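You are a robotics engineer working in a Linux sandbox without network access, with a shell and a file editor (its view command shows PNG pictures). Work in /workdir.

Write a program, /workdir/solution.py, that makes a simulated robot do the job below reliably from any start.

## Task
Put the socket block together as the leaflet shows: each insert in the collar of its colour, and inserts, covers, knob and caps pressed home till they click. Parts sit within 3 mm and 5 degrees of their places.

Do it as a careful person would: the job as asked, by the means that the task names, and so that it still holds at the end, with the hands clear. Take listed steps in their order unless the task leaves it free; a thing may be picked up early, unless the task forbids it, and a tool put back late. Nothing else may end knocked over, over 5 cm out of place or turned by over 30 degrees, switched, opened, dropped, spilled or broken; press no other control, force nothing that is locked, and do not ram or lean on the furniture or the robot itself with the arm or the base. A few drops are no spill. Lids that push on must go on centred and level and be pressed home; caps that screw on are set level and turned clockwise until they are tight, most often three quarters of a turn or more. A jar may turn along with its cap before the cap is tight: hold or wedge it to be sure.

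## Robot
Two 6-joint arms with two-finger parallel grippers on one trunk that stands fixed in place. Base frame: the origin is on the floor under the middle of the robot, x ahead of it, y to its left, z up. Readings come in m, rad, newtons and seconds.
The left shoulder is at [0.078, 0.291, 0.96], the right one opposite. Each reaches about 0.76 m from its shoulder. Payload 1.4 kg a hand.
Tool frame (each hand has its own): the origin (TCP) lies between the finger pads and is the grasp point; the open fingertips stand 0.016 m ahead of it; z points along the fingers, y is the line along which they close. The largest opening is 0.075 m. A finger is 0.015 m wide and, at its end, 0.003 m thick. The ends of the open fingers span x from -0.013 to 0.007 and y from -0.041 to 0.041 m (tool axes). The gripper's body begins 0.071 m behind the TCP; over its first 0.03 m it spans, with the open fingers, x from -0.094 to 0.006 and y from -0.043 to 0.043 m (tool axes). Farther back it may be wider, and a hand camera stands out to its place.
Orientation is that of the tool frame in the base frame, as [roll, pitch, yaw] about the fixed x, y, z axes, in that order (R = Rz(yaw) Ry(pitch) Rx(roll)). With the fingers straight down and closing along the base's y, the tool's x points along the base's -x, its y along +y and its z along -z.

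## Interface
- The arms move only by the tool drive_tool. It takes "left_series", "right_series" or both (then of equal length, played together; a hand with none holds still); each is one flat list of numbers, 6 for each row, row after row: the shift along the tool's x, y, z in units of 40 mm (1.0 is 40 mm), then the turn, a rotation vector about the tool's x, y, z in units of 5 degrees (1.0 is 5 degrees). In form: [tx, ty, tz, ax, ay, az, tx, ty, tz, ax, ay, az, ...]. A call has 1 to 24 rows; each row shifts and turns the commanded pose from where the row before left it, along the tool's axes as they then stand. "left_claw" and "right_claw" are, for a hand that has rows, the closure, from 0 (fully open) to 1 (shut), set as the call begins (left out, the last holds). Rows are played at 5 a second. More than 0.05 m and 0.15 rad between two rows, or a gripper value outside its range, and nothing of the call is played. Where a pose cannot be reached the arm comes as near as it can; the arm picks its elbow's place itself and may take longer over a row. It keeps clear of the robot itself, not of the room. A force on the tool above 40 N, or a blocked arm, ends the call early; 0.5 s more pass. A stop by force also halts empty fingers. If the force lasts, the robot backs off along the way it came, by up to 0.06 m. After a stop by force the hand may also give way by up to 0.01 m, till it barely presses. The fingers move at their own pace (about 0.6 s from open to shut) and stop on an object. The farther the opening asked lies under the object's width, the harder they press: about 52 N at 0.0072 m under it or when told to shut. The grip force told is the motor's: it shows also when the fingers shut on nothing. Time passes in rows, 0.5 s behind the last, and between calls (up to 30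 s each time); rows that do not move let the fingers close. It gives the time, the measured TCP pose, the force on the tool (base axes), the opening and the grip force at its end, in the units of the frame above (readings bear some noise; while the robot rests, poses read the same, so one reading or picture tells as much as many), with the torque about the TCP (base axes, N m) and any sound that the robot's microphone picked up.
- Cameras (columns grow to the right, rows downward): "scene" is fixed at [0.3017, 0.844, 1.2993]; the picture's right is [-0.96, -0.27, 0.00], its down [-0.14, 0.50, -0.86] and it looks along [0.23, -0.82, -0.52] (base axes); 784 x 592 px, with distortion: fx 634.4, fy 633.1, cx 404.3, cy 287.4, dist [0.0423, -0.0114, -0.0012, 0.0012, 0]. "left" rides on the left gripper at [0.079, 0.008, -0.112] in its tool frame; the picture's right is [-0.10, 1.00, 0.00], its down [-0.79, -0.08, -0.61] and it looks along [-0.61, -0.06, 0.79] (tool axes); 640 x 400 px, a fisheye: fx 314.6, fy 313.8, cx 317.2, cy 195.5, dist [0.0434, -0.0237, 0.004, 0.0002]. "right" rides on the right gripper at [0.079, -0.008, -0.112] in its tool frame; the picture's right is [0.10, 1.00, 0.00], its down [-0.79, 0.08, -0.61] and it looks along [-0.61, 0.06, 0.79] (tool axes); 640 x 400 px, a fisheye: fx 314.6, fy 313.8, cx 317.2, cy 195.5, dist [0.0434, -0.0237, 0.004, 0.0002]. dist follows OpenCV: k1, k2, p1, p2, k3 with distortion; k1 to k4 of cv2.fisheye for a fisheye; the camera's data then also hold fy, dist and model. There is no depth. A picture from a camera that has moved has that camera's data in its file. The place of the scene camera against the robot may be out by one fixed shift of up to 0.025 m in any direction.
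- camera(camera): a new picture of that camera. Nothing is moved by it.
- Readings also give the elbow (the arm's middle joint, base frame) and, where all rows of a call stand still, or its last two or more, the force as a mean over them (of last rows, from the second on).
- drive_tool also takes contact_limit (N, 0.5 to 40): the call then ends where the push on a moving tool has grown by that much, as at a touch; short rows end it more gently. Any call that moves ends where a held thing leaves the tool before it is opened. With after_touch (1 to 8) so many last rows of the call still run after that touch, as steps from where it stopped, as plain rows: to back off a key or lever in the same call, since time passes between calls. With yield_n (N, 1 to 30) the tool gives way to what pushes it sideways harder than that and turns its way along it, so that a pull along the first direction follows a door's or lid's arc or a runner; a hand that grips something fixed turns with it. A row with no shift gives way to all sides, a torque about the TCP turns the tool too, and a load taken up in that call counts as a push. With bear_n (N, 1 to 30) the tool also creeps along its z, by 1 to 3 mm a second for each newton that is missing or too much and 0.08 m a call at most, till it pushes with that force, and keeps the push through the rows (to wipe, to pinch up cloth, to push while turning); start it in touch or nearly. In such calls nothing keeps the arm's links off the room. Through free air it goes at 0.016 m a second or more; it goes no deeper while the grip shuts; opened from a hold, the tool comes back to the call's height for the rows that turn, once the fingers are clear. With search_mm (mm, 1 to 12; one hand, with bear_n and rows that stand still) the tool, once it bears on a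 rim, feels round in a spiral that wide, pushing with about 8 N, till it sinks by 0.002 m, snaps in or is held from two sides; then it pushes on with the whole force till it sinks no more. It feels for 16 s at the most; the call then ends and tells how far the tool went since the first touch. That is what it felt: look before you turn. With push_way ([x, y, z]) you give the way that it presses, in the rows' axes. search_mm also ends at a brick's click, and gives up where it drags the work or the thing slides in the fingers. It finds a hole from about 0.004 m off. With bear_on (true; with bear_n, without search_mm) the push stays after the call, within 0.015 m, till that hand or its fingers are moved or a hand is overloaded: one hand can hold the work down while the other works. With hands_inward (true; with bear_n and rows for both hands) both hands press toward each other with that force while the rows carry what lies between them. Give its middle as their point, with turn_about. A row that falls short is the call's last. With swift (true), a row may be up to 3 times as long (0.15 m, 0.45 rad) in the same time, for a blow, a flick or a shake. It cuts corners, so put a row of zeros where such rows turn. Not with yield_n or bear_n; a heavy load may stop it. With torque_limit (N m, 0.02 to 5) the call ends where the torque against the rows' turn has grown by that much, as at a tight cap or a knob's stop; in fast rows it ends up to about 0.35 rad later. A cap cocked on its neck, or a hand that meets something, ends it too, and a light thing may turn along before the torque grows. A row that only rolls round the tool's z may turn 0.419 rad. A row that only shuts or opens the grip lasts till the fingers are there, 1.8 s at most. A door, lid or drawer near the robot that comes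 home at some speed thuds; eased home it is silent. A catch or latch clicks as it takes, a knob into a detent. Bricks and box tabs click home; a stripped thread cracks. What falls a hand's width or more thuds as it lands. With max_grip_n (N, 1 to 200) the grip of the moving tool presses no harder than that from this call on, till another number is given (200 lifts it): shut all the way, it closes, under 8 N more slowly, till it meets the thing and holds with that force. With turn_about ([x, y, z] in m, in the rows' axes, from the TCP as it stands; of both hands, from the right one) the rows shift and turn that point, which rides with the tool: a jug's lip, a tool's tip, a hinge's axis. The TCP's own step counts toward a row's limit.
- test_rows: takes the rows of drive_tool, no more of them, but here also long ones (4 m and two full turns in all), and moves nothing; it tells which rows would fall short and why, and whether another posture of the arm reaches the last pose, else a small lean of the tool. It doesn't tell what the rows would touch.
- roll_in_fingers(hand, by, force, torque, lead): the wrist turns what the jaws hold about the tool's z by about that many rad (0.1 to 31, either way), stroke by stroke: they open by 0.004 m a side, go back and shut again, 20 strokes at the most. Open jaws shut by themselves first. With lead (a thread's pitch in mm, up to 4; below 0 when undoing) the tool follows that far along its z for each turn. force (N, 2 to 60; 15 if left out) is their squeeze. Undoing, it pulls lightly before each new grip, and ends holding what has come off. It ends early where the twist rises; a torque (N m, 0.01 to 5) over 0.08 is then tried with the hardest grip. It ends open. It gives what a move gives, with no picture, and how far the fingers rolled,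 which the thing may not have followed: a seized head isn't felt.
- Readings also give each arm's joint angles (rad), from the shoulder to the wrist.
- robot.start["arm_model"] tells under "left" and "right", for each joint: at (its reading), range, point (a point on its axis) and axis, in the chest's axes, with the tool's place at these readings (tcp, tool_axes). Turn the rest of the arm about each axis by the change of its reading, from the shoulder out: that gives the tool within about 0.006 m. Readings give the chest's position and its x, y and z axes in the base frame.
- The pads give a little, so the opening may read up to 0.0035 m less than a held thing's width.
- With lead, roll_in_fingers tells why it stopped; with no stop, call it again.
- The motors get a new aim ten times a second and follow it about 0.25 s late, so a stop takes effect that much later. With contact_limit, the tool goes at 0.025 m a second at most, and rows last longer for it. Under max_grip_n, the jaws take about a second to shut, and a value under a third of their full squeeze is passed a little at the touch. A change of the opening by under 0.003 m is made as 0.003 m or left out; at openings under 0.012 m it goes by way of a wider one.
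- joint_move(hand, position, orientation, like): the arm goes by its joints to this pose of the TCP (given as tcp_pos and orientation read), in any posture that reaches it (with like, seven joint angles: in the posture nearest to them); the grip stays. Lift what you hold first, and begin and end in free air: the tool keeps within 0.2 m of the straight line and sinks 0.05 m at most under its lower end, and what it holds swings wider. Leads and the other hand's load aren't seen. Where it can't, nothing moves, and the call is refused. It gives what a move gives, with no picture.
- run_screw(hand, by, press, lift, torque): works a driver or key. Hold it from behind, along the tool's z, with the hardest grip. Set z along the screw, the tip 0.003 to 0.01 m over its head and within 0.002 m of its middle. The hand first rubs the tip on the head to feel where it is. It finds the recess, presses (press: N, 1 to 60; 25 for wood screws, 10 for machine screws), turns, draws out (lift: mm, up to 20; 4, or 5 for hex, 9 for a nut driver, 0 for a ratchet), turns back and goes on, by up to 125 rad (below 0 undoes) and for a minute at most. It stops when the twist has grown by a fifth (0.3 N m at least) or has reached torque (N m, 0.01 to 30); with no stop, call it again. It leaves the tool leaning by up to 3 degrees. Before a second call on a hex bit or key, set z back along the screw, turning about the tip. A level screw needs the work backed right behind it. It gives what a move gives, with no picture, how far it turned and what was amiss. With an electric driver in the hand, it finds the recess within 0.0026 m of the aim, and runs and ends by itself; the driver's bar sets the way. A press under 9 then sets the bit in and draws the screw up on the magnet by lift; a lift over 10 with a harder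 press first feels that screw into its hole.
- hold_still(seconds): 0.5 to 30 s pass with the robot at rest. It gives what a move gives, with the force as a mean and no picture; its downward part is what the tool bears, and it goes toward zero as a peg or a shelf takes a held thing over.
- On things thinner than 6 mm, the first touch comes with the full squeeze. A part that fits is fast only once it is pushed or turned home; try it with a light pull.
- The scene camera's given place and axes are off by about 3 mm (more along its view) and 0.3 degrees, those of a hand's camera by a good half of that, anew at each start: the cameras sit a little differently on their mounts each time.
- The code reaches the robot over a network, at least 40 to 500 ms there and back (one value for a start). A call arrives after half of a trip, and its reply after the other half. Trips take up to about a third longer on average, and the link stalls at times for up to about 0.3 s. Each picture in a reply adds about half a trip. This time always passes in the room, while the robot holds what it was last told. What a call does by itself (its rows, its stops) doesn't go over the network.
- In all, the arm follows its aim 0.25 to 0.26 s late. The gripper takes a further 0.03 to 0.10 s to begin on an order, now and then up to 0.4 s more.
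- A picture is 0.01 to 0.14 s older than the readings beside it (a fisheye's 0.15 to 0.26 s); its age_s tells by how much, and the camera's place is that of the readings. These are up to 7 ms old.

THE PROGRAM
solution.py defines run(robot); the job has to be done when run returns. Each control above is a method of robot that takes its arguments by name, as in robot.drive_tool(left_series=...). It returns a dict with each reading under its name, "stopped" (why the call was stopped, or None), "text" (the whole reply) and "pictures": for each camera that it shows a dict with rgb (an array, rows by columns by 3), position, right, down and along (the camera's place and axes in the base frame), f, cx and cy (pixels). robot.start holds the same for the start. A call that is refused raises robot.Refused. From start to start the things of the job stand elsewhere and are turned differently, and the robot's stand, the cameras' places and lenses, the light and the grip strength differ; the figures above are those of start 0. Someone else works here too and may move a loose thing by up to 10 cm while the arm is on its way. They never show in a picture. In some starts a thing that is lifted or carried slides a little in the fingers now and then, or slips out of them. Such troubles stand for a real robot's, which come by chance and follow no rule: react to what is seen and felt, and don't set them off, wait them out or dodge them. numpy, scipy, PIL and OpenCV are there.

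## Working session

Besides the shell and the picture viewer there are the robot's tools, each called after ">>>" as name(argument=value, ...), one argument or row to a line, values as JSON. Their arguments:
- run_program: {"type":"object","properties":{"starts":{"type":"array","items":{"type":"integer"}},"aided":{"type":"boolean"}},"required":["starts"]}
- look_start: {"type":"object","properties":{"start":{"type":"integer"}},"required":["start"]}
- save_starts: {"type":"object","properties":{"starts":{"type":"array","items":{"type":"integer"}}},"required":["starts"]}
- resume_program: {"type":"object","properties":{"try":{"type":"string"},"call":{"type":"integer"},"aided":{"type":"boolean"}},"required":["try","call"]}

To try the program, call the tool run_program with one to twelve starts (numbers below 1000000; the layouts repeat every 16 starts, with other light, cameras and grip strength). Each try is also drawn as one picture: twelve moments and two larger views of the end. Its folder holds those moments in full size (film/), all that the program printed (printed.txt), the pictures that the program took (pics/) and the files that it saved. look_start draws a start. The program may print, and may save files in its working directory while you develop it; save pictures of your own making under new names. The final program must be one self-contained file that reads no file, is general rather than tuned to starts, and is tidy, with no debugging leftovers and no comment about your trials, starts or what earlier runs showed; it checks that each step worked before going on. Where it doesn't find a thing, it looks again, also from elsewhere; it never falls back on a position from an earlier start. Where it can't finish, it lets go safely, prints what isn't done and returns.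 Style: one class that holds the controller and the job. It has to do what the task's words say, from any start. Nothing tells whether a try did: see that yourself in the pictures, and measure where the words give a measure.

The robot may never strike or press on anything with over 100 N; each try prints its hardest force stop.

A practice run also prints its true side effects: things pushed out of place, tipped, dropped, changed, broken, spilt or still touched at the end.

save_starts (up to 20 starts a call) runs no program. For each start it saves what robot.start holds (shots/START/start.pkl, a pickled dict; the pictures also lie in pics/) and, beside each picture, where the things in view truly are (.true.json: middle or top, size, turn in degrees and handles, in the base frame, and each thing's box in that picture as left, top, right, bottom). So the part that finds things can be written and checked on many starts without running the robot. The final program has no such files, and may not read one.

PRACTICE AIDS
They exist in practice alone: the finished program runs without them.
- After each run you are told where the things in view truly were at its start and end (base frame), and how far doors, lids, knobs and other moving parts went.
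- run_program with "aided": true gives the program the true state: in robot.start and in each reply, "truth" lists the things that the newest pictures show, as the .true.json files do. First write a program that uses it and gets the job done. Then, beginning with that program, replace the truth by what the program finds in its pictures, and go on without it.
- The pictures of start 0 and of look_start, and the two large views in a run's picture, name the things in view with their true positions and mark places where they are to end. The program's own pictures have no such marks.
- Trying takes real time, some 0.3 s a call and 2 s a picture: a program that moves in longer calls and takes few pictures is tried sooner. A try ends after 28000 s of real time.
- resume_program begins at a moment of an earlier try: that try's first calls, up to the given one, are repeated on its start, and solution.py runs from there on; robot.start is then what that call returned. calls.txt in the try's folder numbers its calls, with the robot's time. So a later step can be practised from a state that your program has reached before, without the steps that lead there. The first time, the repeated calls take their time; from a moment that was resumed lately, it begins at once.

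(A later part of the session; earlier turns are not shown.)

```bash
cd /workdir && cat src/p4_arm.py src/p5_plan.py src/dev_base.py src/z_main.py
```

```text
# ---------------------------------------------------------------- the arm and the hand

SHOULDER_OUT, UPPER_ARM, FOREARM, WRIST = 0.02, 0.264, np.array([0.245, 0, 0.06]), 0.074
TCP_FROM_WRIST = np.array([0.044, 0, 0.1663])
JOINT_LOW = np.array([-2.5, -1.53, 0.6, -1.53, -1.53, -2.05])
JOINT_HIGH = np.array([2.5, 2.05, 3.05, 1.53, 1.53, 2.05])
STIFFNESS = np.array([80.0, 80, 80, 10, 10, 10])  # N m per rad that a joint's command leads it by
DRAG = np.array([0.22, 0.7, 0.45, 0.4, 0.38, 0.35]) * DEG  # what a moving joint trails its command by
BACKLASH = np.array([0.3, 0, 0, 0, 0, 0]) * DEG
JOINT_DOUBT = np.array([0.6, 0.7, 0.8, 2.5, 1.5, 2.5]) * DEG  # how far a joint's reading may be out
FOOTING_TILT, FOOTING_DOUBT = np.array([0, -1.2, 0]) * DEG, np.array([0.4, 0.4, 0.2]) * DEG
LEAST_BEND = JOINT_LOW[2] - np.arctan2(FOREARM[2], FOREARM[0])  # a straighter elbow can snap through
STRETCH = (UPPER_ARM + np.linalg.norm(FOREARM)) * np.cos(LEAST_BEND / 2)
FULL_OPENING = 0.075
# Sections of a finger in mm: z, x of its flared edge, thickness. Its straight edge is at x = 7.
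FINGER = np.array([[16, -8, 3], [8, -11, 3.5], [0, -14, 5], [-12, -19, 7.5], [-25, -26, 10], [-37, -36, 14],
                   [-48, -49, 17], [-58, -67, 21], [-68, -94, 24]], float)
CAMERA_AT = np.array([0.079, 0, -0.112])
CLEAR_SIGHT = unit(np.array([-0.36, 0, 0.93]))  # a way from the camera that the fingers are not in


def about(axis, angles):
    return Rotation.from_rotvec(np.multiply.outer(angles, axis)).as_matrix()


def chain(root, q):
    """For an arm that stands at pose `root` with joint angles q (one set or many): the tool's pose, and each
    joint's point and axis."""
    q = np.asarray(q, float)
    base = root[:3, :3] @ about(EZ, q[..., 0])
    upper = base @ about(EY, q[..., 1])
    fore = upper @ about(EY, q[..., 2] - np.pi / 2)
    link = fore @ about(EY, q[..., 3])
    hand = link @ about(EZ, q[..., 4]) @ rot(EY * np.pi / 2) @ about(EZ, q[..., 5])
    shoulder = root[:3, 3] + SHOULDER_OUT * base[..., 0]
    elbow = shoulder + UPPER_ARM * upper[..., 2]
    cuff = elbow + fore @ FOREARM
    wrist = cuff + WRIST * link[..., 0]
    tool = np.broadcast_to(np.eye(4), q.shape[:-1] + (4, 4)).copy()
    tool[..., :3, :3], tool[..., :3, 3] = hand, wrist + hand @ TCP_FROM_WRIST
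    points = np.stack([root[:3, 3] + 0 * wrist, shoulder, elbow, cuff, wrist, wrist], -2)
    return tool, points, np.stack([base[..., 2]] + [base[..., 1]] * 3 + [link[..., 2], hand[..., 2]], -2)


def jacobian(root, q, point):
    _, points, axes = chain(root, q)
    return np.vstack([np.cross(axes, point - points).T, axes.T])


def solve_joints(root, tool):
    """Joint angles for tool poses (as near as the arm gets), and the room left to its limits in metres."""
    tool = inv(root) @ tool
    hand = tool[..., :3, :3]
    wrist = tool[..., :3, 3] - hand @ TCP_FROM_WRIST
    q = np.zeros(tool.shape[:-2] + (6,))
    q[..., 0] = np.arctan2(wrist[..., 1], wrist[..., 0])
    local = np.swapaxes(about(EZ, q[..., 0]), -1, -2) @ hand
    pitch = np.arctan2(-local[..., 2, 2], local[..., 0, 2])
    q[..., 4] = np.arcsin(np.clip(local[..., 1, 2], -1, 1))
    q[..., 5] = np.arctan2(local[..., 1, 0], local[..., 1, 1])
    out = np.hypot(wrist[..., 0], wrist[..., 1]) - SHOULDER_OUT - WRIST * np.cos(pitch)
    up = wrist[..., 2] + WRIST * np.sin(pitch)
    span, fore = np.hypot(out, up), np.linalg.norm(FOREARM)
    bend = np.arccos(np.clip((span ** 2 - UPPER_ARM ** 2 - fore ** 2) / (2 * UPPER_ARM * fore), -1, np.cos(LEAST_BEND)))
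    q[..., 1] = np.arctan2(out, up) - np.arctan2(fore * np.sin(bend), UPPER_ARM + fore * np.cos(bend))
    q[..., 2] = bend + np.arctan2(FOREARM[2], FOREARM[0])
    q[..., 3] = pitch - q[..., 1] - q[..., 2] + np.pi / 2
    limits = np.minimum(q - JOINT_LOW, JOINT_HIGH - q)[..., [0, 1, 3, 4, 5]].min(-1)
    return np.clip(q, JOINT_LOW, JOINT_HIGH), np.minimum(STRETCH - span, 0.15 * limits)


def finger_points(opening, sections):
    """Points on the skin of the two fingers, in the tool's frame."""
    return [np.array([[x, side * (opening / 2 / MM + y), z] for z, flare, thick in sections
                      for x in np.linspace(7, flare, 3 if z > -20 else 5) for y in (0, thick)]) * MM for side in (-1, 1)]


def hand_points(opening):
    """Points on the whole hand: fingers, body, motor and the camera on its stalk."""
    body = [[x, y, z] for x in (-96, -68, -40, -13, 14) for y in (-48, -24, 0, 24, 48) for z in (-70, -95)]
    motor = [[-44 + 34 * np.cos(a), 34 * np.sin(a), z] for a in np.arange(8) * np.pi / 4 for z in (-125, -160)]
    camera = [[86 + x, y, -121 + z] for x, z in ((19, 0), (-19, 0), (0, 19), (0, -19), (13, 13)) for y in (-22, 0, 22)]
    stalk = [[x, y, -117] for x in (15, 35, 55) for y in (-10, 10)]
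    hull = np.c_[FINGER[:, 0], np.interp(FINGER[:, 0], (-54, 16), (-94, -8)), FINGER[:, 2]]
    return np.vstack(finger_points(opening, hull) + [np.array(body + motor + camera + stalk) * MM])


def hand_screens(opening):
    """Convex solids, in the tool's frame, that cover the hand where its camera sees it."""
    solids = [hull_planes(f) for rows in (FINGER[:5], FINGER[4:]) for f in finger_points(opening + 2 * MM, rows)]
    return placed(solids + [hull_planes(oblong(110, 110, -66, -41), oblong(110, 110, -130, -41))], np.eye(4), 1.2 * MM)


def finger_outline():
    """The edges of the open fingers that stand out against the table in the hand's own camera."""
    heights = (12, 6, 0, -8, -16, -25, -34, -42)
    thick, flare = (2.5, 3.6, 4.7, 6.0, 8.1, 12.0, 15.7, 19.1), (-8.1, -13.5, -18.6, -23.5, -28.5, -34.1)
    pieces = dots([CAMERA_AT], EZ, PLAIN) + solid(oblong(1, 1, -200), oblong(1, 1, -201))
    for side in (-1, 1):
        for line in (np.array([[7, side * (37.5 + y), z] for y, z in zip(thick, heights)]) * MM,
                     np.array([[x, side * 37.5, z] for x, z in zip(flare, heights)]) * MM):
            pieces += [edge(a, b, EX, EX, PLAIN) for a, b in zip(line, line[1:])]
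    shape = make_shape(2, pieces)
    shape.middle = CAMERA_AT
    return shape


def camera_mount(picture, tool):
    """Where a hand's camera truly sits in the tool's frame, from how it sees the open fingers; and how sure that is."""
    told = inv(tool) @ camera_pose(picture)
    view, shape = mount_view(make_view(picture), told), finger_outline()
    guesses = [pose(np.array(shift) * MM) for shift in itertools.product((-2.5, 0, 2.5), repeat=3)]
    poses = fit([view], shape, guesses, (8, 6, 4, 3, 2, 2), ties(4 * MM, 0.15 * DEG))
    scores = support([view], shape, poses)[0]
    return inv(poses[scores.argmax()]) @ told, scores.max()


def hand_turn(heading, lean):
    """The tool's axes with the fingers down, leant forward by `lean` and facing `heading` (degrees)."""
    return rot(EZ * heading * DEG) @ rot(-EY * lean * DEG) @ np.diag([-1.0, 1, -1])


# ---------------------------------------------------------------- keeping clear

TRAVEL_FLOOR = TABLE_TOP + 0.085


def crate(p, middle, half):
    """An obstacle: a box with these half sizes round `middle` in the frame of pose p."""
    return inv(p @ pose(middle)), np.asarray(half, float)


def outside(points, obstacle):
    """How far each point lies outside an obstacle; below zero within it."""
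    frame, half = obstacle
    out = np.abs(points @ frame[:3, :3].T + frame[:3, 3]) - half
    return np.linalg.norm(np.maximum(out, 0), axis=-1) + np.minimum(out.max(-1), 0)


def clearance(points, crates, floor=TABLE_TOP):
    """The least distance from each set of points (last but one axis) to the floor and the obstacles."""
    sets = points.reshape(-1, *points.shape[-2:])
    least, middles = sets[..., 2].min(-1) - floor, sets.mean(1)
    radii = np.linalg.norm(sets - middles[:, None], axis=-1).max(1)
    for obstacle in crates:
        k = np.flatnonzero(outside(middles, obstacle) - radii < np.minimum(least, 0.03))
        least[k] = np.minimum(least[k], outside(sets[k], obstacle).min(-1))
    return least.reshape(points.shape[:-2])


def own_body(side):
    """The slab that the arms stand on, its mast, and the other arm where it waits."""
    return [crate(np.eye(4), (0.05, 0, 0.84), (0.135, 0.44, 0.045)), crate(np.eye(4), (0, 0, 1.2), (0.08, 0.06, 0.4)),
            crate(np.eye(4), (0.2, -0.47 * side, 1.1), (0.22, 0.17, 0.17)),
            crate(np.eye(4), (0.06, 0.3 * side, 0.95), (0.075, 0.06, 0.1))]


# ---------------------------------------------------------------- the parts, and ways to hold them

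PAD = np.array([-0.5, 0, 8.5]) * MM  # middle of a finger's 15 mm square end, in the tool's frame
TIP = np.array([7, 0, 16]) * MM  # the fingers' lowest edge when the hand leans forward
SIDE_RESTS = [spin(EX, 90), spin(EX, -90)]
END_RESTS = [spin(EY, 90), spin(EY, -90)]
UPRIGHT, UPSIDE_DOWN = np.eye(4), spin(EX, 180)


def make_grips(holds, setback):
    """Tool poses in a part's frame. A hold is (heading, x, z, width, fitting), in degrees and mm.

    A hold for fitting keeps the fingers above z; any other has their ends centred there and comes from all round.
    A hand that leans far, to reach far, takes hold nearer by `setback`.
    """
    rows = []
    for heading, x, z, width, fitting in holds:
        for back, lean in itertools.product((0, 180), range(-40, 61, 5) if fitting else range(-180, 180, 10)):
            rise = 7.5 * (abs(np.cos(lean * DEG)) + abs(np.sin(lean * DEG))) * fitting
            place = (x, 0, z + rise) + hand_turn(heading + back, 0)[:, 0] * np.interp(lean, (25, 40), (0, setback))
            rows.append((pose(place * MM, hand_turn(heading + back, lean)) @ pose(-PAD), width * MM, fitting))
    tools, widths, fitting = map(np.array, zip(*rows))
    return Record(tool=tools, width=widths, fitting=fitting)


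def make_thing(name, pieces, step=1.5, **facts):
    return Record(name=name, pieces=pieces, shape=make_shape(step, pieces), rough=make_shape(2.5 * step, pieces),
                  pose=None, **facts)


def make_part(name, pieces, seats, turns, holds, rests, joint, press, looks=None, setback=0):
    """A loose part; lengths in mm. `seats` are its places (x, z) on the box, and it fits them in `turns` turns.

    It looks the same from above in `looks` turns, if those are more. `press` is the height on it where the fingertips push it home, and how far apart they stand for that.
    """
    turns, looks = (np.array([spin(EZ, 360 * k / count) for k in range(count)]) for count in (turns, looks or turns))
    return make_thing(name, pieces, seats=[pose((x * MM, 0, z * MM)) for x, z in seats], turns=turns, looks=looks,
                      grips=make_grips(holds, setback), rests=[UPRIGHT] + rests, joint=joint, press=np.array(press) * MM,
                      round=len(turns) > 4, seat=None, taken_from=None, done=False, misses=0, presses=0)


def make_joint(entry, depth, lip=(0, 0), slope=(0, 0), offset=(0, 0), askew=8.0, spare=6.0, leeway=0.0, clicks=True):
    """How a part meets the box, in mm and degrees.

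    It meets the rim `entry` over its seat and is safely in at `depth` under that, less any `leeway` while the fingers
    are in the way. Its corner at `lip` (x, y) goes in first, tilted by `slope` and set back by `offset` (inward for a
    peg; outward, below zero, for what goes over one). The fingers have `spare` room to let go of it.
    """
    return Record(entry=entry * MM, depth=depth * MM, lip=np.array(lip) * MM, slope=np.array(slope) * DEG,
                  offset=np.array(offset) * MM, askew=askew * DEG, spare=spare * MM, leeway=leeway * MM, clicks=clicks)


def make_parts():
    """The parts in the order in which they go on."""
    parts, all_rests = [], SIDE_RESTS + END_RESTS + [UPSIDE_DOWN]
    for name, paint, x in (("socket", DARK, 0), ("switch", RED, -PITCH), ("timer", BLUE, PITCH)):
        holds = [(90, 0, 19, 46, True), (0, 0, 19, 40, True), (90, 0, 20, 46, False), (0, 0, 20, 40, False)]
        parts.append(make_part(name + " insert", insert_pieces(paint), [(x, 19)], 2, holds, all_rests,
                               make_joint(32, 14, (23, 20), (5.5, 6), (3.5, 3.5)), (43, 20)))
    parts.append(make_part("frame", frame_pieces(), [(0, BOX_TOP)], 2, [(90, 35.5, 3, 18, True)], [],
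                           make_joint(4, 4, askew=3, spare=3, leeway=1.6, clicks=False), (7, 66), setback=15))
    for name, pieces, x, height in (("socket", socket_cover_pieces(), 0, 20.5), ("switch", switch_cover_pieces(), -PITCH, 16),
                                    ("timer", timer_cover_pieces(), PITCH, 14.1)):
        holds = [(heading, 0, z, 56, fitting) for heading in (90, 0) for z, fitting in ((4, True), (4, False), (11, False))]
        parts.append(make_part(name + " cover", pieces, [(x, 54)], 2, holds, all_rests,
                               make_joint(8, 7, (19, 15), (3, 4), (-2, -2)), (height, 44), 4 if name == "timer" else 2))
    parts.append(make_part("knob", knob_pieces(), [(PITCH, 68.1)], 12, 
                           [(90, 0, 3.5, 27, True), (90, 0, 4.5, 27, False), (90, 0, 12, 27, False)],
                           SIDE_RESTS + [UPSIDE_DOWN], make_joint(9.9, 8), (17, 6)))
    for _ in range(2):
        parts.append(make_part("cap", cap_pieces(), [(-HOLE_X, 37), (HOLE_X, 37)], 12,
                               [(90, 0, 10.5, 23.5, True), (90, 0, 9.5, 23.5, False), (90, 0, 15, 23.5, False)], SIDE_RESTS + [UPSIDE_DOWN],
                               make_joint(10, 8), (22, 6)))
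    return parts


def way_up(tools):
    """The way nearest to straight up that slides the fingers off what lies between them."""
    return unit(EZ - tools[..., :3, 1] * tools[..., 2:3, 1])


def hand_costs(arm, tools, opening, crates, slack=0.0):
    """How awkward each tool pose is for the arm, or infinity where it cannot be had even with some slack."""
    raised = tools.copy()
    raised[:, :3, 3] += 0.03 * way_up(tools)
    room = np.minimum(solve_joints(arm.root, tools)[1], solve_joints(arm.root, raised)[1])
    costs, k = np.full(len(tools), np.inf), np.flatnonzero(room + slack > MM)
    if len(k):
        points = hand_points(min(opening, FULL_OPENING))
        tip = points[:, 2] > -0.02
        near, far = (clearance(carry(tools[k], points[which]), crates + own_body(arm.side)) for which in (tip, ~tip))
        cost = (0.6 * (1 + tools[k, 2, 2]) + 1.5 * np.exp(-room[k] / 0.012) + 2 * tools[k, 2, 1] ** 2
                + 2 * np.exp(-np.abs(far) / 0.008) + 0.5 * np.exp(-np.abs(near) / 0.002)
                + 2 * np.maximum(0.7 + tools[k, 2, 2], 0))
        for blocked in arm.blocked:
            cost += 3 * np.exp(-np.sum(((tools[k] - blocked) / [0.6, 0.6, 0.6, 0.03]) ** 2, axis=(1, 2)))
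        costs[k] = np.where((near + slack > 0.5 * MM) & (far + slack > 4 * MM), cost, np.inf)
    return costs


def grip_costs(arms, part, poses, crates, spare, usable=True):
    """For each pose of a part, and each arm and grip: its cost, and which of the part's like turns is best for it."""
    grips, variants = part.grips, (np.array(poses)[:, None] @ part.turns).reshape(-1, 4, 4)
    costs = np.full((len(variants), len(arms), len(grips.tool)), np.inf)
    level = np.abs(variants[:, 2, :3] @ grips.tool[:, :3, 1].T) < 0.62
    from_above = variants[:, 2, :3] @ grips.tool[:, :3, 2].T < -0.5
    for width in np.unique(grips.width):
        n, g = np.nonzero(level & from_above & usable & (grips.width == width))
        for a, arm in enumerate(arms if len(n) else []):
            costs[n, a, g] = hand_costs(arm, variants[n] @ grips.tool[g], width + spare, crates)
    costs = costs.reshape(len(poses), len(part.turns), -1)
    return costs.min(1), costs.argmin(1)


import pickle, time
np.set_printoptions(precision=1, suppress=True, linewidth=200, floatmode='fixed')
LOG = open('dev.log', 'w')
def log(*a): print(*a, file=LOG, flush=True)
TN={'frame':'cover frame','knob':'timer knob','cap':'blanking cap'}
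class Spy:
    """Wraps the robot: keeps every picture with the readings and truth beside it."""
    def __init__(s, robot):
        s.r = robot; s.start = robot.start; s.Refused = robot.Refused; s.last = robot.start; s.shots = []; s.tag = ''; s.n = 0; s.now = None
    def drive_tool(s, **k):
        s.n += 1; r = s.last = s.r.drive_tool(**k)
        s.tell(r); return r
    def joint_move(s, **k):
        s.n += 1; r = s.last = s.r.joint_move(**k); s.tell(r); return r
    def tell(s, r):
        extra = [l for l in r['text'].split('\n') if not l.startswith(('left_', 'right_', 't:', 'chest', 'left joints', 'right joints', 'stops so far'))]
        if extra or r['stopped']: log('   call', s.n, [e[:110] for e in extra])
    def camera(s, camera):
        s.n += 1; r = s.r.camera(camera=camera); p = dict(r['pictures'][camera]); s.now = r.get('truth')
        p['rgb'] = cv2.imencode('.png', p['rgb'])[1]
        s.shots.append(dict(n=s.n, tag=s.tag, hand=camera, pic=p, read={k: v for k, v in s.last.items() if k.startswith(camera + '_') or k == 't'}, truth=r.get('truth')))
        return r
    def save(s):
        pickle.dump(({k: v for k, v in s.start.items() if k != 'pictures'}, s.shots), open('shots.pkl', 'wb'))
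def show(J,v,*items):
    if not hasattr(J.robot,'shots'): return
    J.robot.shots[-1].setdefault('extra',[]).append(dict(cam=pose(v.eye,v.axes),poses=[it[1] for it in items],tool=[a.tool for a in J.arms],
        dots=[pixels(v,carry(p,shape.at[showing_edges(v,shape,p[None],screens)[1]])) for shape,p,screens in items],screens=[it[2] for it in items],box=J.box.pose))
    log('   pic',J.robot.n)
def verify(J,part,p):
    c=[t for t in (J.robot.now or []) if t['name']==TN.get(part.name,part.name)]
    if c:
        m=centre(part,p); t=min(c,key=lambda t:np.linalg.norm(m-t['centre']))
        log('      truth',(m-t['centre'])*1000,'tilt',round(np.degrees(np.arccos(np.clip(p[2,2],-1,1)))),t['tilt'],'yaw',round((np.degrees(np.arctan2(p[1,0],p[0,0]))-t['yaw']+90)%180-90))
def checkpoint(J):
    log('   cp', J.robot.n, 't', J.reply['t'], 'cpu', round(time.process_time()))
    keep=('pose','seat','taken_from','done','misses','presses','clicks')
    pickle.dump(dict(arms=[{**vars(a),'part':a.part and [p is a.part for p in J.parts].index(True)} for a in J.arms],parts=[{k:v for k,v in vars(p).items() if k in keep} for p in J.parts],
        box=J.box.pose,board=J.board.pose,clicks=J.clicks,surveys=J.surveys,upright=J.upright),open(f'cp_{J.robot.n}.pkl','wb'))
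def restore(r,path):
    S=pickle.load(open(path,'rb')); J=SocketBlockJob.__new__(SocketBlockJob); J.robot=r; r.n=int(path.split('_')[-1][:-4])
    J.parts=make_parts(); pieces=box_pieces()
    for p,d in zip(J.parts,S['parts']):
        vars(p).update(d)
        if p.done: pieces+=shifted(p.pieces,p.seat[:3,3])
    J.arms=[Record(**{**d,'part':None if d['part'] is None else J.parts[d['part']]}) for d in S['arms']]
    for a in J.arms: vars(a).setdefault('way',np.zeros(6)); vars(a).setdefault('blocked',[])
    J.upright=S.get('upright',S['box'][:3,2])
    J.box,J.board=make_thing('box',pieces,3),make_thing('board',board_pieces(),12); J.box.pose,J.board.pose,J.surveys=S['box'],S['board'],S['surveys']; J.clicks=0
    if 'left_tcp_pos' in r.start: J.note(r.start)
    J.clicks=S['clicks']
    return J
RESUME=None
def run(robot):
    r=Spy(robot)
    try:
        if RESUME is None: J=SocketBlockJob(r); J.run()
        else:
            J=restore(r,RESUME)
            if 'experiment' in globals(): return experiment(J)
            for p in [p for p in J.parts if not p.done][:RESUME_PARTS]: J.put_on(p)
            J.finish()
        log('END',[p.name for p in J.parts if not p.done],r.n,J.reply['t'])
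    finally: r.save()


def run(robot):
    SocketBlockJob(robot).run()
```

```bash
cd /workdir && cat src/p60_job.py
```

```text
# ---------------------------------------------------------------- the controller and the job

# Places of the left tool to look over the work from (x, y, z, heading, lean); the right one's are mirrored.
SURVEY = [(0.28, 0.06, 0.97, -15, 15), (0.36, 0.03, 0.97, -30, 15), (0.44, 0.24, 0.93, -45, 15),
          (0.48, 0.42, 0.93, -75, 15), (0.36, 0.36, 0.93, -90, -15), (0.32, 0.30, 0.97, 5, 15)]


class SocketBlockJob:
    """Finds the parts with the hand cameras and fits them one by one, steering by sight against the box."""

    def __init__(self, robot):
        self.robot = robot
        self.arms = []
        for name, side in zip(HANDS, (1, -1)):
            points = np.array(robot.start["arm_model"][name]["point"]) + robot.start["chest position"]
            root = pose(np.r_[points[0, :2], points[1, 2]])
            self.arms.append(Record(name=name, side=side, told_root=root, root=root, offset=np.zeros(6), sag=np.zeros(6),
                                    way=np.zeros(6), blocked=[], part=None))
        self.clicks = self.surveys = 0
        self.note(robot.start)
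        for arm in self.arms:
            arm.sent, arm.parked, arm.adrift = arm.read.copy(), False, True
            arm.mount = camera_mount(robot.start["pictures"][arm.name], arm.read_tool)[0]
        self.box, self.board = make_thing("box", box_pieces(), 3), make_thing("board", board_pieces(), 12)
        self.parts = make_parts()

    # ------------------------------------------------------------ moving

    def note(self, reply):
        """Takes over the readings of a reply."""
        self.reply = reply
        self.clicks += any("snap" in line for line in reply["text"].splitlines() if line.startswith("heard"))
        for arm in self.arms:
            turn = Rotation.from_euler("xyz", reply[arm.name + "_orientation"]).as_matrix()
            arm.read_tool = pose(reply[arm.name + "_tcp_pos"], turn)
            arm.read = solve_joints(arm.told_root, arm.read_tool)[0]
            arm.q = arm.read + arm.offset
            arm.tool = chain(arm.root, arm.q)[0]
            arm.opening = reply[arm.name + "_grip_width"]
            arm.force = np.array(reply[arm.name + "_contact_force"])

    def play(self, arm, path, opening=None, pace=1.0, rest=0, free=True, **options):
        """Commands the joints along a path. Tells whether it was played to its end."""
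        joints = [arm.sent]
        for q in path:
            start, goal = joints[-1], q - arm.offset
            for count in itertools.count(max(1, int(np.abs(goal - start).max() / (0.14 * pace)))):
                steps = np.linspace(start, goal, count + 1)
                tools = chain(arm.root, steps)[0]
                if (np.array([gap(a, b) for a, b in zip(tools, tools[1:])]) < pace * np.array([0.045, 0.14])).all():
                    break
            joints += list(steps[1:])
        joints += joints[-1:] * rest
        tools = chain(arm.root, np.array(joints))[0]
        rows = [np.r_[step[:3, 3] / 0.04, rotvec(step) / (5 * DEG)] for step in map(np.matmul, map(inv, tools), tools[1:])]
        if opening is not None:
            options[arm.name + "_claw"] = float(np.clip(1 - opening / FULL_OPENING, 0, 1))
        for first in range(0, len(rows), 24):
            series = {arm.name + "_series": np.ravel(rows[first:first + 24]).tolist()}
            self.note(self.robot.drive_tool(**series, **options))
            arm.sent = joints[min(first + 24, len(rows))]
            halted = self.reply["stopped"] or arm.name + " hand out of reach" in self.reply["text"]
            if halted:
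                arm.sent, arm.adrift = arm.read.copy(), True
            if arm.part and arm.opening < 4 * MM:
                part, arm.part = arm.part, None
                part.pose = resting(part.shape, pose(turn=(arm.tool @ arm.hold)[:3, :3]), self.under(arm.tool[:3, 3], True))
                raise RuntimeError("it slipped out of the fingers")
            if halted:
                return False
        if free:
            arm.sent = arm.read + np.clip(arm.sent - arm.read, -2.5 * DEG, 2.5 * DEG)
        return True

    def retake(self, arm):
        """After a stop the robot's command is not known exactly: sets it outright, in free air."""
        if arm.adrift:
            goal = solve_joints(arm.told_root, moved(arm.read_tool, 0.01 * EZ))[0]
            tool = chain(arm.told_root, goal)[0]
            try:
                self.note(self.robot.joint_move(hand=arm.name, position=tool[:3, 3].tolist(),
                                                orientation=Rotation.from_matrix(tool[:3, :3]).as_euler("xyz").tolist()))
                arm.sent, arm.adrift = goal, False
            except self.robot.Refused:
                log('retake refused')  #D
                pass

    def outline(self, arm, opening=None):
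        """Points on the hand and on what it holds, in the tool's frame."""
        hand = hand_points(max(arm.opening, opening or 0))
        return np.vstack([hand, carry(arm.hold, arm.part.shape.points)]) if arm.part else hand

    def route(self, arm, goal, opening=None):
        """Joint waypoints to the goal: up clear of the parts, across, and down."""
        points = self.outline(arm, opening)
        crates = own_body(arm.side) + ([] if self.box.pose is None else [crate(self.box.pose, (0, 0, 0.05), (0.16, 0.055, 0.05))])
        ends = chain(arm.root, np.array([arm.q, goal]))[0]
        if gap(*ends)[0] < 0.025 and gap(*ends)[1] < 12 * DEG:
            return [goal]
        home = solve_joints(arm.root, pose((0.38, 0.24 * arm.side, 0.95), hand_turn(0, 10)))[0]
        best = None
        for extra, via in itertools.product((0, 0.02, 0.04, 0.07, 0.11), ([], [home])):
            lifts = np.maximum(TRAVEL_FLOOR + 0.003 + extra - carry(ends, points)[..., 2].min(-1), 0)
            up, down = (solve_joints(arm.root, np.array([moved(end, EZ * lift * k) for k in (0.5, 1)]))[0]
                        for end, lift in zip(ends, lifts))
            cross = [up[1]] + via + [down[1]]
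            steps = np.vstack([np.linspace(a, b, 14) for a, b in zip(cross, cross[1:])])
            room = clearance(carry(chain(arm.root, steps)[0], points), crates, TRAVEL_FLOOR).min()
            cost = extra + 0.09 * len(via) - 20 * min(room, 0)
            if best is None or cost < best[0]:
                best = cost, (list(up) if lifts[0] else []) + via + (list(down[::-1]) if lifts[1] else []) + [goal]
        return best[1]

    def go(self, arm, tool, opening=None):
        for _ in range(3):
            self.retake(arm)
            if self.play(arm, self.route(arm, solve_joints(arm.root, tool)[0], opening), opening, rest=1):
                return
        raise RuntimeError(f"the {arm.name} arm is held up")

    def park(self, arm):
        if not arm.parked:
            self.go(arm, pose((0.27, 0.45 * arm.side, 0.97), hand_turn(25 * arm.side, 5)))
            arm.parked = True

    def travel(self, arm, tool, opening=None):
        """Takes the tool to a pose in free air, with the other arm out of the way."""
        for other in self.arms:
            if other is not arm:
                self.park(other)
        arm.parked = False
        self.go(arm, tool, opening)

    def land(self, arm, tool, up=EZ, free=True):
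        """Comes down to a pose with every joint under way, so that the friction of each can be allowed for. The joints
        keep to the ways they last landed in, where they can, so that their backlash is the same as in the last picture."""
        goal = solve_joints(arm.root, tool)[0]
        turns = np.array(list(itertools.product((-3, -1.5, 0, 1.5, 3), repeat=3)))
        starts = np.array([moved(tool, 0.014 * up) @ pose(PAD, rot(turn * DEG)) @ pose(-PAD) for turn in turns])
        runs = goal - solve_joints(arm.root, starts)[0]
        shares = np.clip(runs / (2 * DRAG + BACKLASH), -1, 1)
        run = runs[np.argmax((np.abs(shares) + shares * arm.way) @ [2, 1, 1, 1, 1, 0.3] - 0.05 * np.abs(turns).sum(1))]
        arm.way, drag = np.sign(run), np.sign(run) * DRAG
        path = [-run - drag] * 2 + [drag - share * run for share in (1, 0.7, 0.4, 0.15, 0)]
        self.play(arm, goal + arm.sag + np.array(path), free=False)
        if free:
            arm.sag = np.clip(arm.sag + goal - arm.q - 0.4 * np.clip(goal - arm.q, -2 * DRAG, 2 * DRAG), -4 * DRAG, 4 * DRAG)
        return ((tool - arm.tool) @ np.r_[PAD, 1])[:3]

    def bearing(self, arm, tool, force, point):
        """The joint commands that make the soft arm, held at this pose, push with a force through a point."""
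        q = solve_joints(arm.root, tool)[0]
        return q + arm.sag + jacobian(arm.root, q, point)[:3].T @ force / STIFFNESS

    def ease(self, arm, goal, rows, **options):
        """Takes the joint commands evenly to a goal, whatever the hand is up against."""
        return self.play(arm, np.linspace(arm.sent + arm.offset, goal, rows + 1)[1:], free=False, **options)

    def rise(self, arm, shift):
        """Takes the push off the hand and draws it straight away."""
        tools = np.array([moved(arm.tool, share * shift) for share in (0, 0.2, 0.45, 0.7, 1)])
        path = solve_joints(arm.root, tools)[0]
        lead = np.clip(3 * (path[-1] - path[0]) / 4, -DRAG, DRAG)
        self.play(arm, path + arm.sag + lead, rest=1)
        self.retake(arm)
```

```bash
cd /workdir && cat src/p65_see.py
```

```text
    # ------------------------------------------------------------ looking

    def look(self, arm):
        picture = self.robot.camera(camera=arm.name)["pictures"][arm.name]
        return self.aim(make_view(picture, arm=arm, read=arm.read, opening=arm.opening))

    @staticmethod
    def aim(view):
        """Sets a view's camera and the hand in its way where the arm's readings put them."""
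        view.tool = chain(view.arm.root, view.read + view.arm.offset)[0]
        return mount_view(view, view.tool @ view.arm.mount, placed(hand_screens(view.opening), view.tool))

    def survey(self):
        """Pictures of the whole work area from both hands, each time from somewhat other places."""
        views, other = [], self.surveys % 3
        self.surveys += 1
        for arm in self.arms:
            for x, y, z, heading, lean in SURVEY:
                self.travel(arm, pose((x - 0.015 * other, y * arm.side, z), hand_turn((heading + 10 * other) * arm.side, lean)))
                views.append(self.look(arm))
        return views

    def peek(self, spot, distance, seen_from, skip=None):
        """A slanting picture of a spot from about that far, from another side than those in `seen_from`."""
        arms = [arm for arm in self.arms if arm.part] or self.arms
        ways = list(itertools.product(range(-135, 136, 15), (-10, 10, 25, 40), (0, 0.03, 0.07)))
        tools = np.array([pose(spot, hand_turn(heading, lean)) @ pose(-CAMERA_AT - (distance + more) * CLEAR_SIGHT)
                          for heading, lean, more in ways])
        sights, crates = unit(carry(tools, CAMERA_AT[None])[:, 0] - spot), self.crates(skip)
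        room = clearance(spot + sights[:, None] * np.linspace(0.03, 0.14, 12)[:, None], crates, 0)
        costs = np.array([10 * more + 0.02 * abs(lean - 24) for _, lean, more in ways]) + 2 * np.clip(1 - room / 0.02, 0, 1.5)
        costs += sum(np.exp(8 * (sights @ sight - 1)) for sight in seen_from)
        lowered = pose(-0.012 * EZ) @ tools
        costs = np.array([costs + hand_costs(arm, lowered, arm.opening, crates) + 0.3 * arm.parked for arm in arms])
        if np.isinf(costs.min()):
            raise RuntimeError("no hand gets near enough to look")
        a, k = np.unravel_index(costs.argmin(), costs.shape)
        seen_from.append(sights[k])
        self.travel(arms[a], tools[k])
        return self.look(arms[a])

    # ------------------------------------------------------------ finding the box and the board

    def find_box(self, views):
        """Finds the empty box by its red and blue collars. Gives each view that shows it well, with its pose there."""
        best, sightings = 0, []
        for view in views:
            if guesses := box_guesses(view):
                seen, score = best_fit(view, self.box, np.vstack([scatter(view, guess, 5, 1.5) for guess in guesses]))
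                if (merit := (score - 0.4) * support([view], self.box.shape, seen)[1][0]) > best:
                    self.box.pose, best = seen, merit
        for view in views if best else []:
            if support([view], self.box.shape, self.box.pose)[1][0] > 100:
                seen, score = best_fit(view, self.box, scatter(view, self.box.pose, 30, 2.5))
                if score > 0.5 and support([view], self.box.shape, seen)[1][0] > 150:
                    sightings.append((view, seen))
        return sightings

    def calibrate(self, sightings):
        """Corrects each arm's joint readings and footing so that all views agree on one box, standing on the board."""
        first = self.box.pose
        seen_from = [(view, inv(view.tool) @ seen) for view, seen in sightings]

        def adopt(x):
            for arm, (offset, footing) in zip(self.arms, x[6:].reshape(2, 2, 6)):
                arm.offset, arm.root = offset, arm.told_root @ pose(footing[:3], rot(footing[3:]))
            self.box.pose = pose(first[:3, 3] + x[:3], rot(x[3:6]) @ first[:3, :3])

        def misfits(x):
            adopt(x)
            box = self.box.pose
            out = [[(box[2, 3] - 0.02 * box[2, 1] - TABLE_TOP - BOARD_THICK) / MM, box[2, 0] / (0.3 * DEG)]]
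            for view, seen in seen_from:
                seen = chain(view.arm.root, view.read + view.arm.offset)[0] @ seen
                out += [(seen - box)[:3, 3] / (1.5 * MM), rotvec(seen @ inv(box)) / (0.3 * DEG)]
            for arm in self.arms:
                reads = np.array([arm.read] + [view.read for view, _ in seen_from if view.arm is arm])
                out += [(chain(arm.root, reads + arm.offset)[0] - chain(arm.told_root, reads)[0])[:, :3, 3].mean(0) / (4 * MM),
                        arm.offset / JOINT_DOUBT, (rotvec(arm.root) - FOOTING_TILT) / FOOTING_DOUBT]
            return np.concatenate(out)

        adopt(least_squares(misfits, np.zeros(30), loss="soft_l1").x)
        self.upright = self.box.pose[:3, 2]
        self.note(self.reply)

    def find_board(self, views):
        screens = placed(self.box.shape.solids[:2], self.box.pose, 3 * MM)
        paints = overhead(views, FIELD + BOARD_THICK * EZ, screens)
        under_box = np.linalg.norm(FIELD - self.box.pose[:3, 3], axis=-1) < 0.15
        (cell, yaw), = likely_places(paints, self.board.shape, 1, under_box)
        guess = pose(FIELD[cell]) @ spin(EZ, yaw)
        guess = guess @ spin(EZ, 180 * (guess[:3, 0] @ self.box.pose[:3, 0] < 0))
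        guesses = [guess @ pose((x, y, 0)) for x in np.linspace(-0.045, 0.045, 7) for y in (-0.015, 0, 0.015)]
        level = ties(np.array([30, 30, 0.01]) * MM, np.array([0.01, 0.01, 5]) * DEG)
        poses = fit(views, self.board.shape, guesses, (12, 8, 6, 6), level, screens)
        self.board.pose = poses[support(views, self.board.shape, poses, screens, 2)[0].argmax()]

    def get_bearings(self):
        views = []
        for _ in range(3):
            views += self.survey()
            sightings = self.find_box(views)
            log('sightings', [view.arm.name[0] for view, _ in sightings])  #D
            if all(sum(view.arm is arm for view, _ in sightings) >= 2 for arm in self.arms):
                break
        if not sightings:
            raise RuntimeError("the box is not to be seen")
        self.calibrate(sightings)
        views = [self.aim(view) for view in views]
        self.find_board(views)
        self.find_parts(views, self.parts)

    def held_screens(self, arm):
        return placed(arm.part.shape.solids, arm.tool @ arm.hold, MM) if arm.part else []

    def see_box(self, view):
        """Takes the box's pose from a close picture. If it has gone from its place, looks for it from farther off."""
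        screens, tie = self.held_screens(view.arm), ties(8 * MM, np.array([0.3, 0.3, 1.5]) * DEG)
        anchor = pose(self.box.pose[:3, 3], swing(self.box.pose[:3, 2], self.upright) @ self.box.pose[:3, :3])
        for count, spread, enough in ((8, 1.2, 0.62), (50, 3, 0.47)):
            seen, score = best_fit(view, self.box, scatter(view, anchor, count, spread), tie, screens, anchor=anchor)
            log('   see box', round(score, 2), (seen - self.box.pose)[:3, 3] * 1000, np.degrees(rotvec(seen @ inv(anchor))))  #D
            if score > enough:
                self.box.pose, self.upright = seen, unit(4 * self.upright + seen[:3, 2])
                show(self, view, (self.box.shape, seen, screens))  #D
                return
        show(self, view, (self.box.shape, seen, screens))  #D
        shifts, seen_from = np.linspace(-0.11, 0.11, 11), []
        guesses = [moved(self.box.pose, (x, y, 0)) @ spin(EZ, yaw) for x in shifts for y in shifts for yaw in (-15, 0, 15)]
        for _ in range(3):
            view = self.peek(centre(self.box, self.box.pose), 0.3, seen_from)
            seen, score = best_fit(view, self.box, guesses, screens=self.held_screens(view.arm))
            log('   refind box', round(score, 2), (seen - self.box.pose)[:3, 3] * 1000)  #D
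            if score > 0.5:
                self.box.pose, self.upright = seen, seen[:3, 2]
                break
        raise RuntimeError("the box was not where it had been")

    # ------------------------------------------------------------ finding the parts

    def under(self, points, box=False):
        """The places right under the points on the table, the board or, if asked, the box."""
        on_board, on_box = ((np.abs(carry(inv(thing.pose), points)) < thing.shape.half - 3 * MM)[..., :2].all(-1)
                            for thing in (self.board, self.box))
        heights = TABLE_TOP + np.maximum(BOARD_THICK * on_board, (BOARD_THICK + COLLAR_TOP * MM) * on_box * box)
        return points * [1, 1, 0] + heights.reshape(*points.shape[:-1], 1) * EZ

    def grounded(self, part, seen, eye):
        """A seen pose, moved along the line of sight so that the part neither sinks in nor just hovers."""
        points, sight = carry(seen, part.shape.points), centre(part, seen) - eye
        height = (points - self.under(points))[:, 2].min()
        return moved(seen, -sight / sight[2] * height * (height < 5 * MM))

    def screens(self, skip=None):
        """Solids round the box and the loose parts whose places are known."""
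        out = placed(self.box.shape.solids[:2], self.box.pose, MM)
        for part in self.parts:
            if part.pose is not None and part is not skip:
                out += placed([part.shape.bounds], part.pose, MM)
        return out

    def share_out(self, parts, finds):
        """Gives the parts the best of the finds, no two in one place. Tells the scores."""
        scores = []
        for part in parts:
            part.pose = None
        for name, found in sorted(finds, key=lambda find: -find[1].gain * abs(find[1].score)):
            part = next((part for part in parts if part.name == name and part.pose is None), None)
            taken = [centre(other, self.box.pose @ other.seat if other.done else other.pose)
                     for other in self.parts if other.done or other.pose is not None]
            if part and found.score > 0.24 and all(np.linalg.norm(centre(part, found.pose) - c) > 0.016 for c in taken):
                part.pose = self.grounded(part, found.pose, found.eye)
                scores.append(found.score)
                part.found = found  #D
        return scores

    def find_parts(self, views, wanted, on_box=False):
        """Finds what it can of the wanted parts, the large ones first, so that they can be left out of the search."""
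        floor = self.under(FIELD, on_box)
        self.share_out(wanted, [])
        for _, alike in itertools.groupby(sorted(wanted, key=lambda p: -p.shape.half[0]), lambda p: p.shape.half[0]):
            alike, screens, finds = list(alike), self.screens(), []
            paints = overhead(views, floor + alike[0].shape.middle, screens)
            free = ~ray_hits(screens, floor, 100 * EZ)[0]
            places = {part.name: (part, likely_places(paints, part.shape, 8, free)) for part in alike}
            for rank in range(8):
                finds += [(name, recognise(views, part, lies(part, floor[cell], yaw), screens))
                          for name, (part, ranked) in places.items() for cell, yaw in ranked[rank:rank + 1]]
                if sum(score > 0.36 for score in self.share_out(alike, finds)) == len(alike):
                    break
        log('found', [(part.name, part.pose is not None and round(part.found.score, 2)) for part in wanted])  #D

    def sits_in(self, view, part, seat):
        """Whether the picture shows the part well into this seat."""
        self.see_box(view)
        home = self.box.pose @ seat
        guesses = [home @ pose(height * EZ) for height in np.arange(0, part.joint.entry + 2 * MM, 2 * MM)]
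        tie = ties(np.array([0.1, 0.1, 10]) * MM, np.array([0.3, 0.3, 0.1]) * DEG)
        seen, score = best_fit(view, part, guesses, tie, self.box_screens(), (4, 3, 2), home)
        log('   sits', round(score, 2), (inv(home) @ seen)[:3, 3] * 1000); show(self, view, (part.shape, seen, ()))  #D
        return score > 0.42 and self.seat_of(part, seen) is not None

    def inspect(self, part, seen_from, enough):
        """Looks from close by at where a part is thought to be, and takes over how it lies. Tells whether it is there."""
        middle = centre(part, part.pose)
        view = self.peek(middle, 0.19, seen_from, part)
        for seat in self.free_seats(part):
            if np.linalg.norm(centre(part, self.box.pose @ seat) - middle) < 0.06 and self.sits_in(view, part, seat):
                part.seat, part.pose = seat, self.box.pose @ seat
                return True
        foot = np.r_[middle[:2], carry(part.pose, part.shape.points)[:, 2].min()]
        found = recognise([view], part, np.vstack([[part.pose], lies(part, foot, 0)]), self.screens(part))
        show(self, view, (part.shape, found.pose, ())); log('   inspect', round(found.score, 2), (centre(part, found.pose) - middle) * 1000, 'tilt', round(np.degrees(np.arccos(found.pose[2, 2])))); verify(self, part, found.pose)  #D
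        if found.score > enough:
            seen = min(found.pose @ part.looks, key=lambda p: gap(p, part.pose)[1])
            part.pose = self.grounded(part, seen, view.eye)
        return found.score > enough

    def locate(self, part):
        """Makes sure of how a part lies. If it has gone, looks round its last place, and then everywhere."""
        seen_from = []
        for turn, enough in enumerate((0.42, 0.36, 0.3, 0.27, 0.24, 0.24)):
            last = part.pose
            if last is not None and self.inspect(part, seen_from, enough):
                return
            if last is not None and turn % 3 == 0:
                views, wanted = [self.peek(centre(part, last), 0.3, seen_from, part) for _ in range(2)], [part]
            else:
                views, wanted = self.survey(), [other for other in self.parts if not other.done]
            self.find_parts(views, wanted)
            if part.pose is None:
                self.find_parts(views, [part], on_box=True)
            if part.pose is None:
                part.pose = last
        raise LookupError("it is nowhere to be seen")

    def see_part(self, view, part, spread):
        """Takes a part's pose from a close picture, in which it has to be about where it is thought to be."""
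        for count, more, enough in ((12, 0, 0.6), (40, 2, 0.45)):
            seen, score = best_fit(view, part, scatter(view, part.pose, count, spread + more), ties(10 * MM, 4 * DEG))
            shift, turn = np.linalg.norm(centre(part, seen) - centre(part, part.pose)), gap(seen, part.pose)[1]
            log('   see part', round(score, 2), (centre(part, seen) - centre(part, part.pose)) * 1000, round(np.degrees(turn), 1))  #D
            if score > enough and shift < 0.016 and turn < 18 * DEG:
                part.pose = seen
                show(self, view, (part.shape, seen, ())); verify(self, part, seen)  #D
                return
        show(self, view, (part.shape, seen, ()))  #D
        raise RuntimeError("it was not where it had been")

    def see_held(self, view, screens=()):
        """Finds how the part sits in the fingers, which fix it along their closing line only. Tells whether it shows.

        What the picture shows badly stays as it was: so does the distance of the round parts, which are too small.
        """
        arm, part = view.arm, view.arm.part
        axes, held = np.kron(np.eye(2), arm.tool[:3, :3]), arm.tool @ arm.hold
        loose, tight = (axes @ ties(np.array([shift, 0.15, shift]) * MM, np.array([0.25, turn, 0.25]) * DEG) @ axes.T
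                        for shift, turn in ((6, 8), (0.7, 0.7)))
        sight = np.r_[unit(centre(part, held) - view.eye), 0, 0, 0]
        tight += part.round * np.outer(sight, sight) / (0.1 * MM) ** 2
        guesses = [moved(held, np.cross(sight[:3], arm.tool[:3, 1]) * shift * MM) for shift in (0, -2, 2, -5, 5)]
        seen, score = best_fit(view, part, guesses, tight, screens, (6, 4, 4, 3), held)
        if score < 0.55 and not screens:
            guesses = [arm.tool @ pose(PAD + (x, 0, z)) @ spin(EY, turn) @ pose(-PAD) @ arm.hold
                       for x in np.linspace(-0.012, 0.012, 5) for z in np.linspace(-0.006, 0.012, 4) for turn in range(-36, 37, 12)]
            other, better = best_fit(view, part, guesses, loose)
            near, far = merit(view, part.shape, [seen, other])
            log('   wide held', round(score, 2), round(better, 2), round(near), round(far))  #D
            seen, score = (other, better) if far > 1.3 * near + 8 else (seen, score)
        log('   see held', round(score, 2), (centre(part, seen) - centre(part, held)) @ arm.tool[:3, :3] * 1000, np.degrees(rotvec(inv(arm.tool) @ seen @ inv(arm.hold))))  #D
        arm.hold = inv(arm.tool) @ seen
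        show(self, view, (part.shape, seen, screens)); verify(self, part, seen)  #D
        return score > 0.4

    def gauge(self, view, rim):
        """Corrects the distance of a held part from the camera, now that it is known to rest on this rim."""
        arm, up = view.arm, rim[:3, 2]
        held = arm.tool @ arm.hold
        height, sight = -(inv(held) @ rim)[2, 3], unit(centre(arm.part, held) - view.eye)
        if abs(height) < 4.5 * MM:
            arm.hold = inv(arm.tool) @ moved(held, 0.8 * sight * height / max(-sight @ up, 0.4))
        log('   gauge', round(height * 1000, 1), sight)  #D
```

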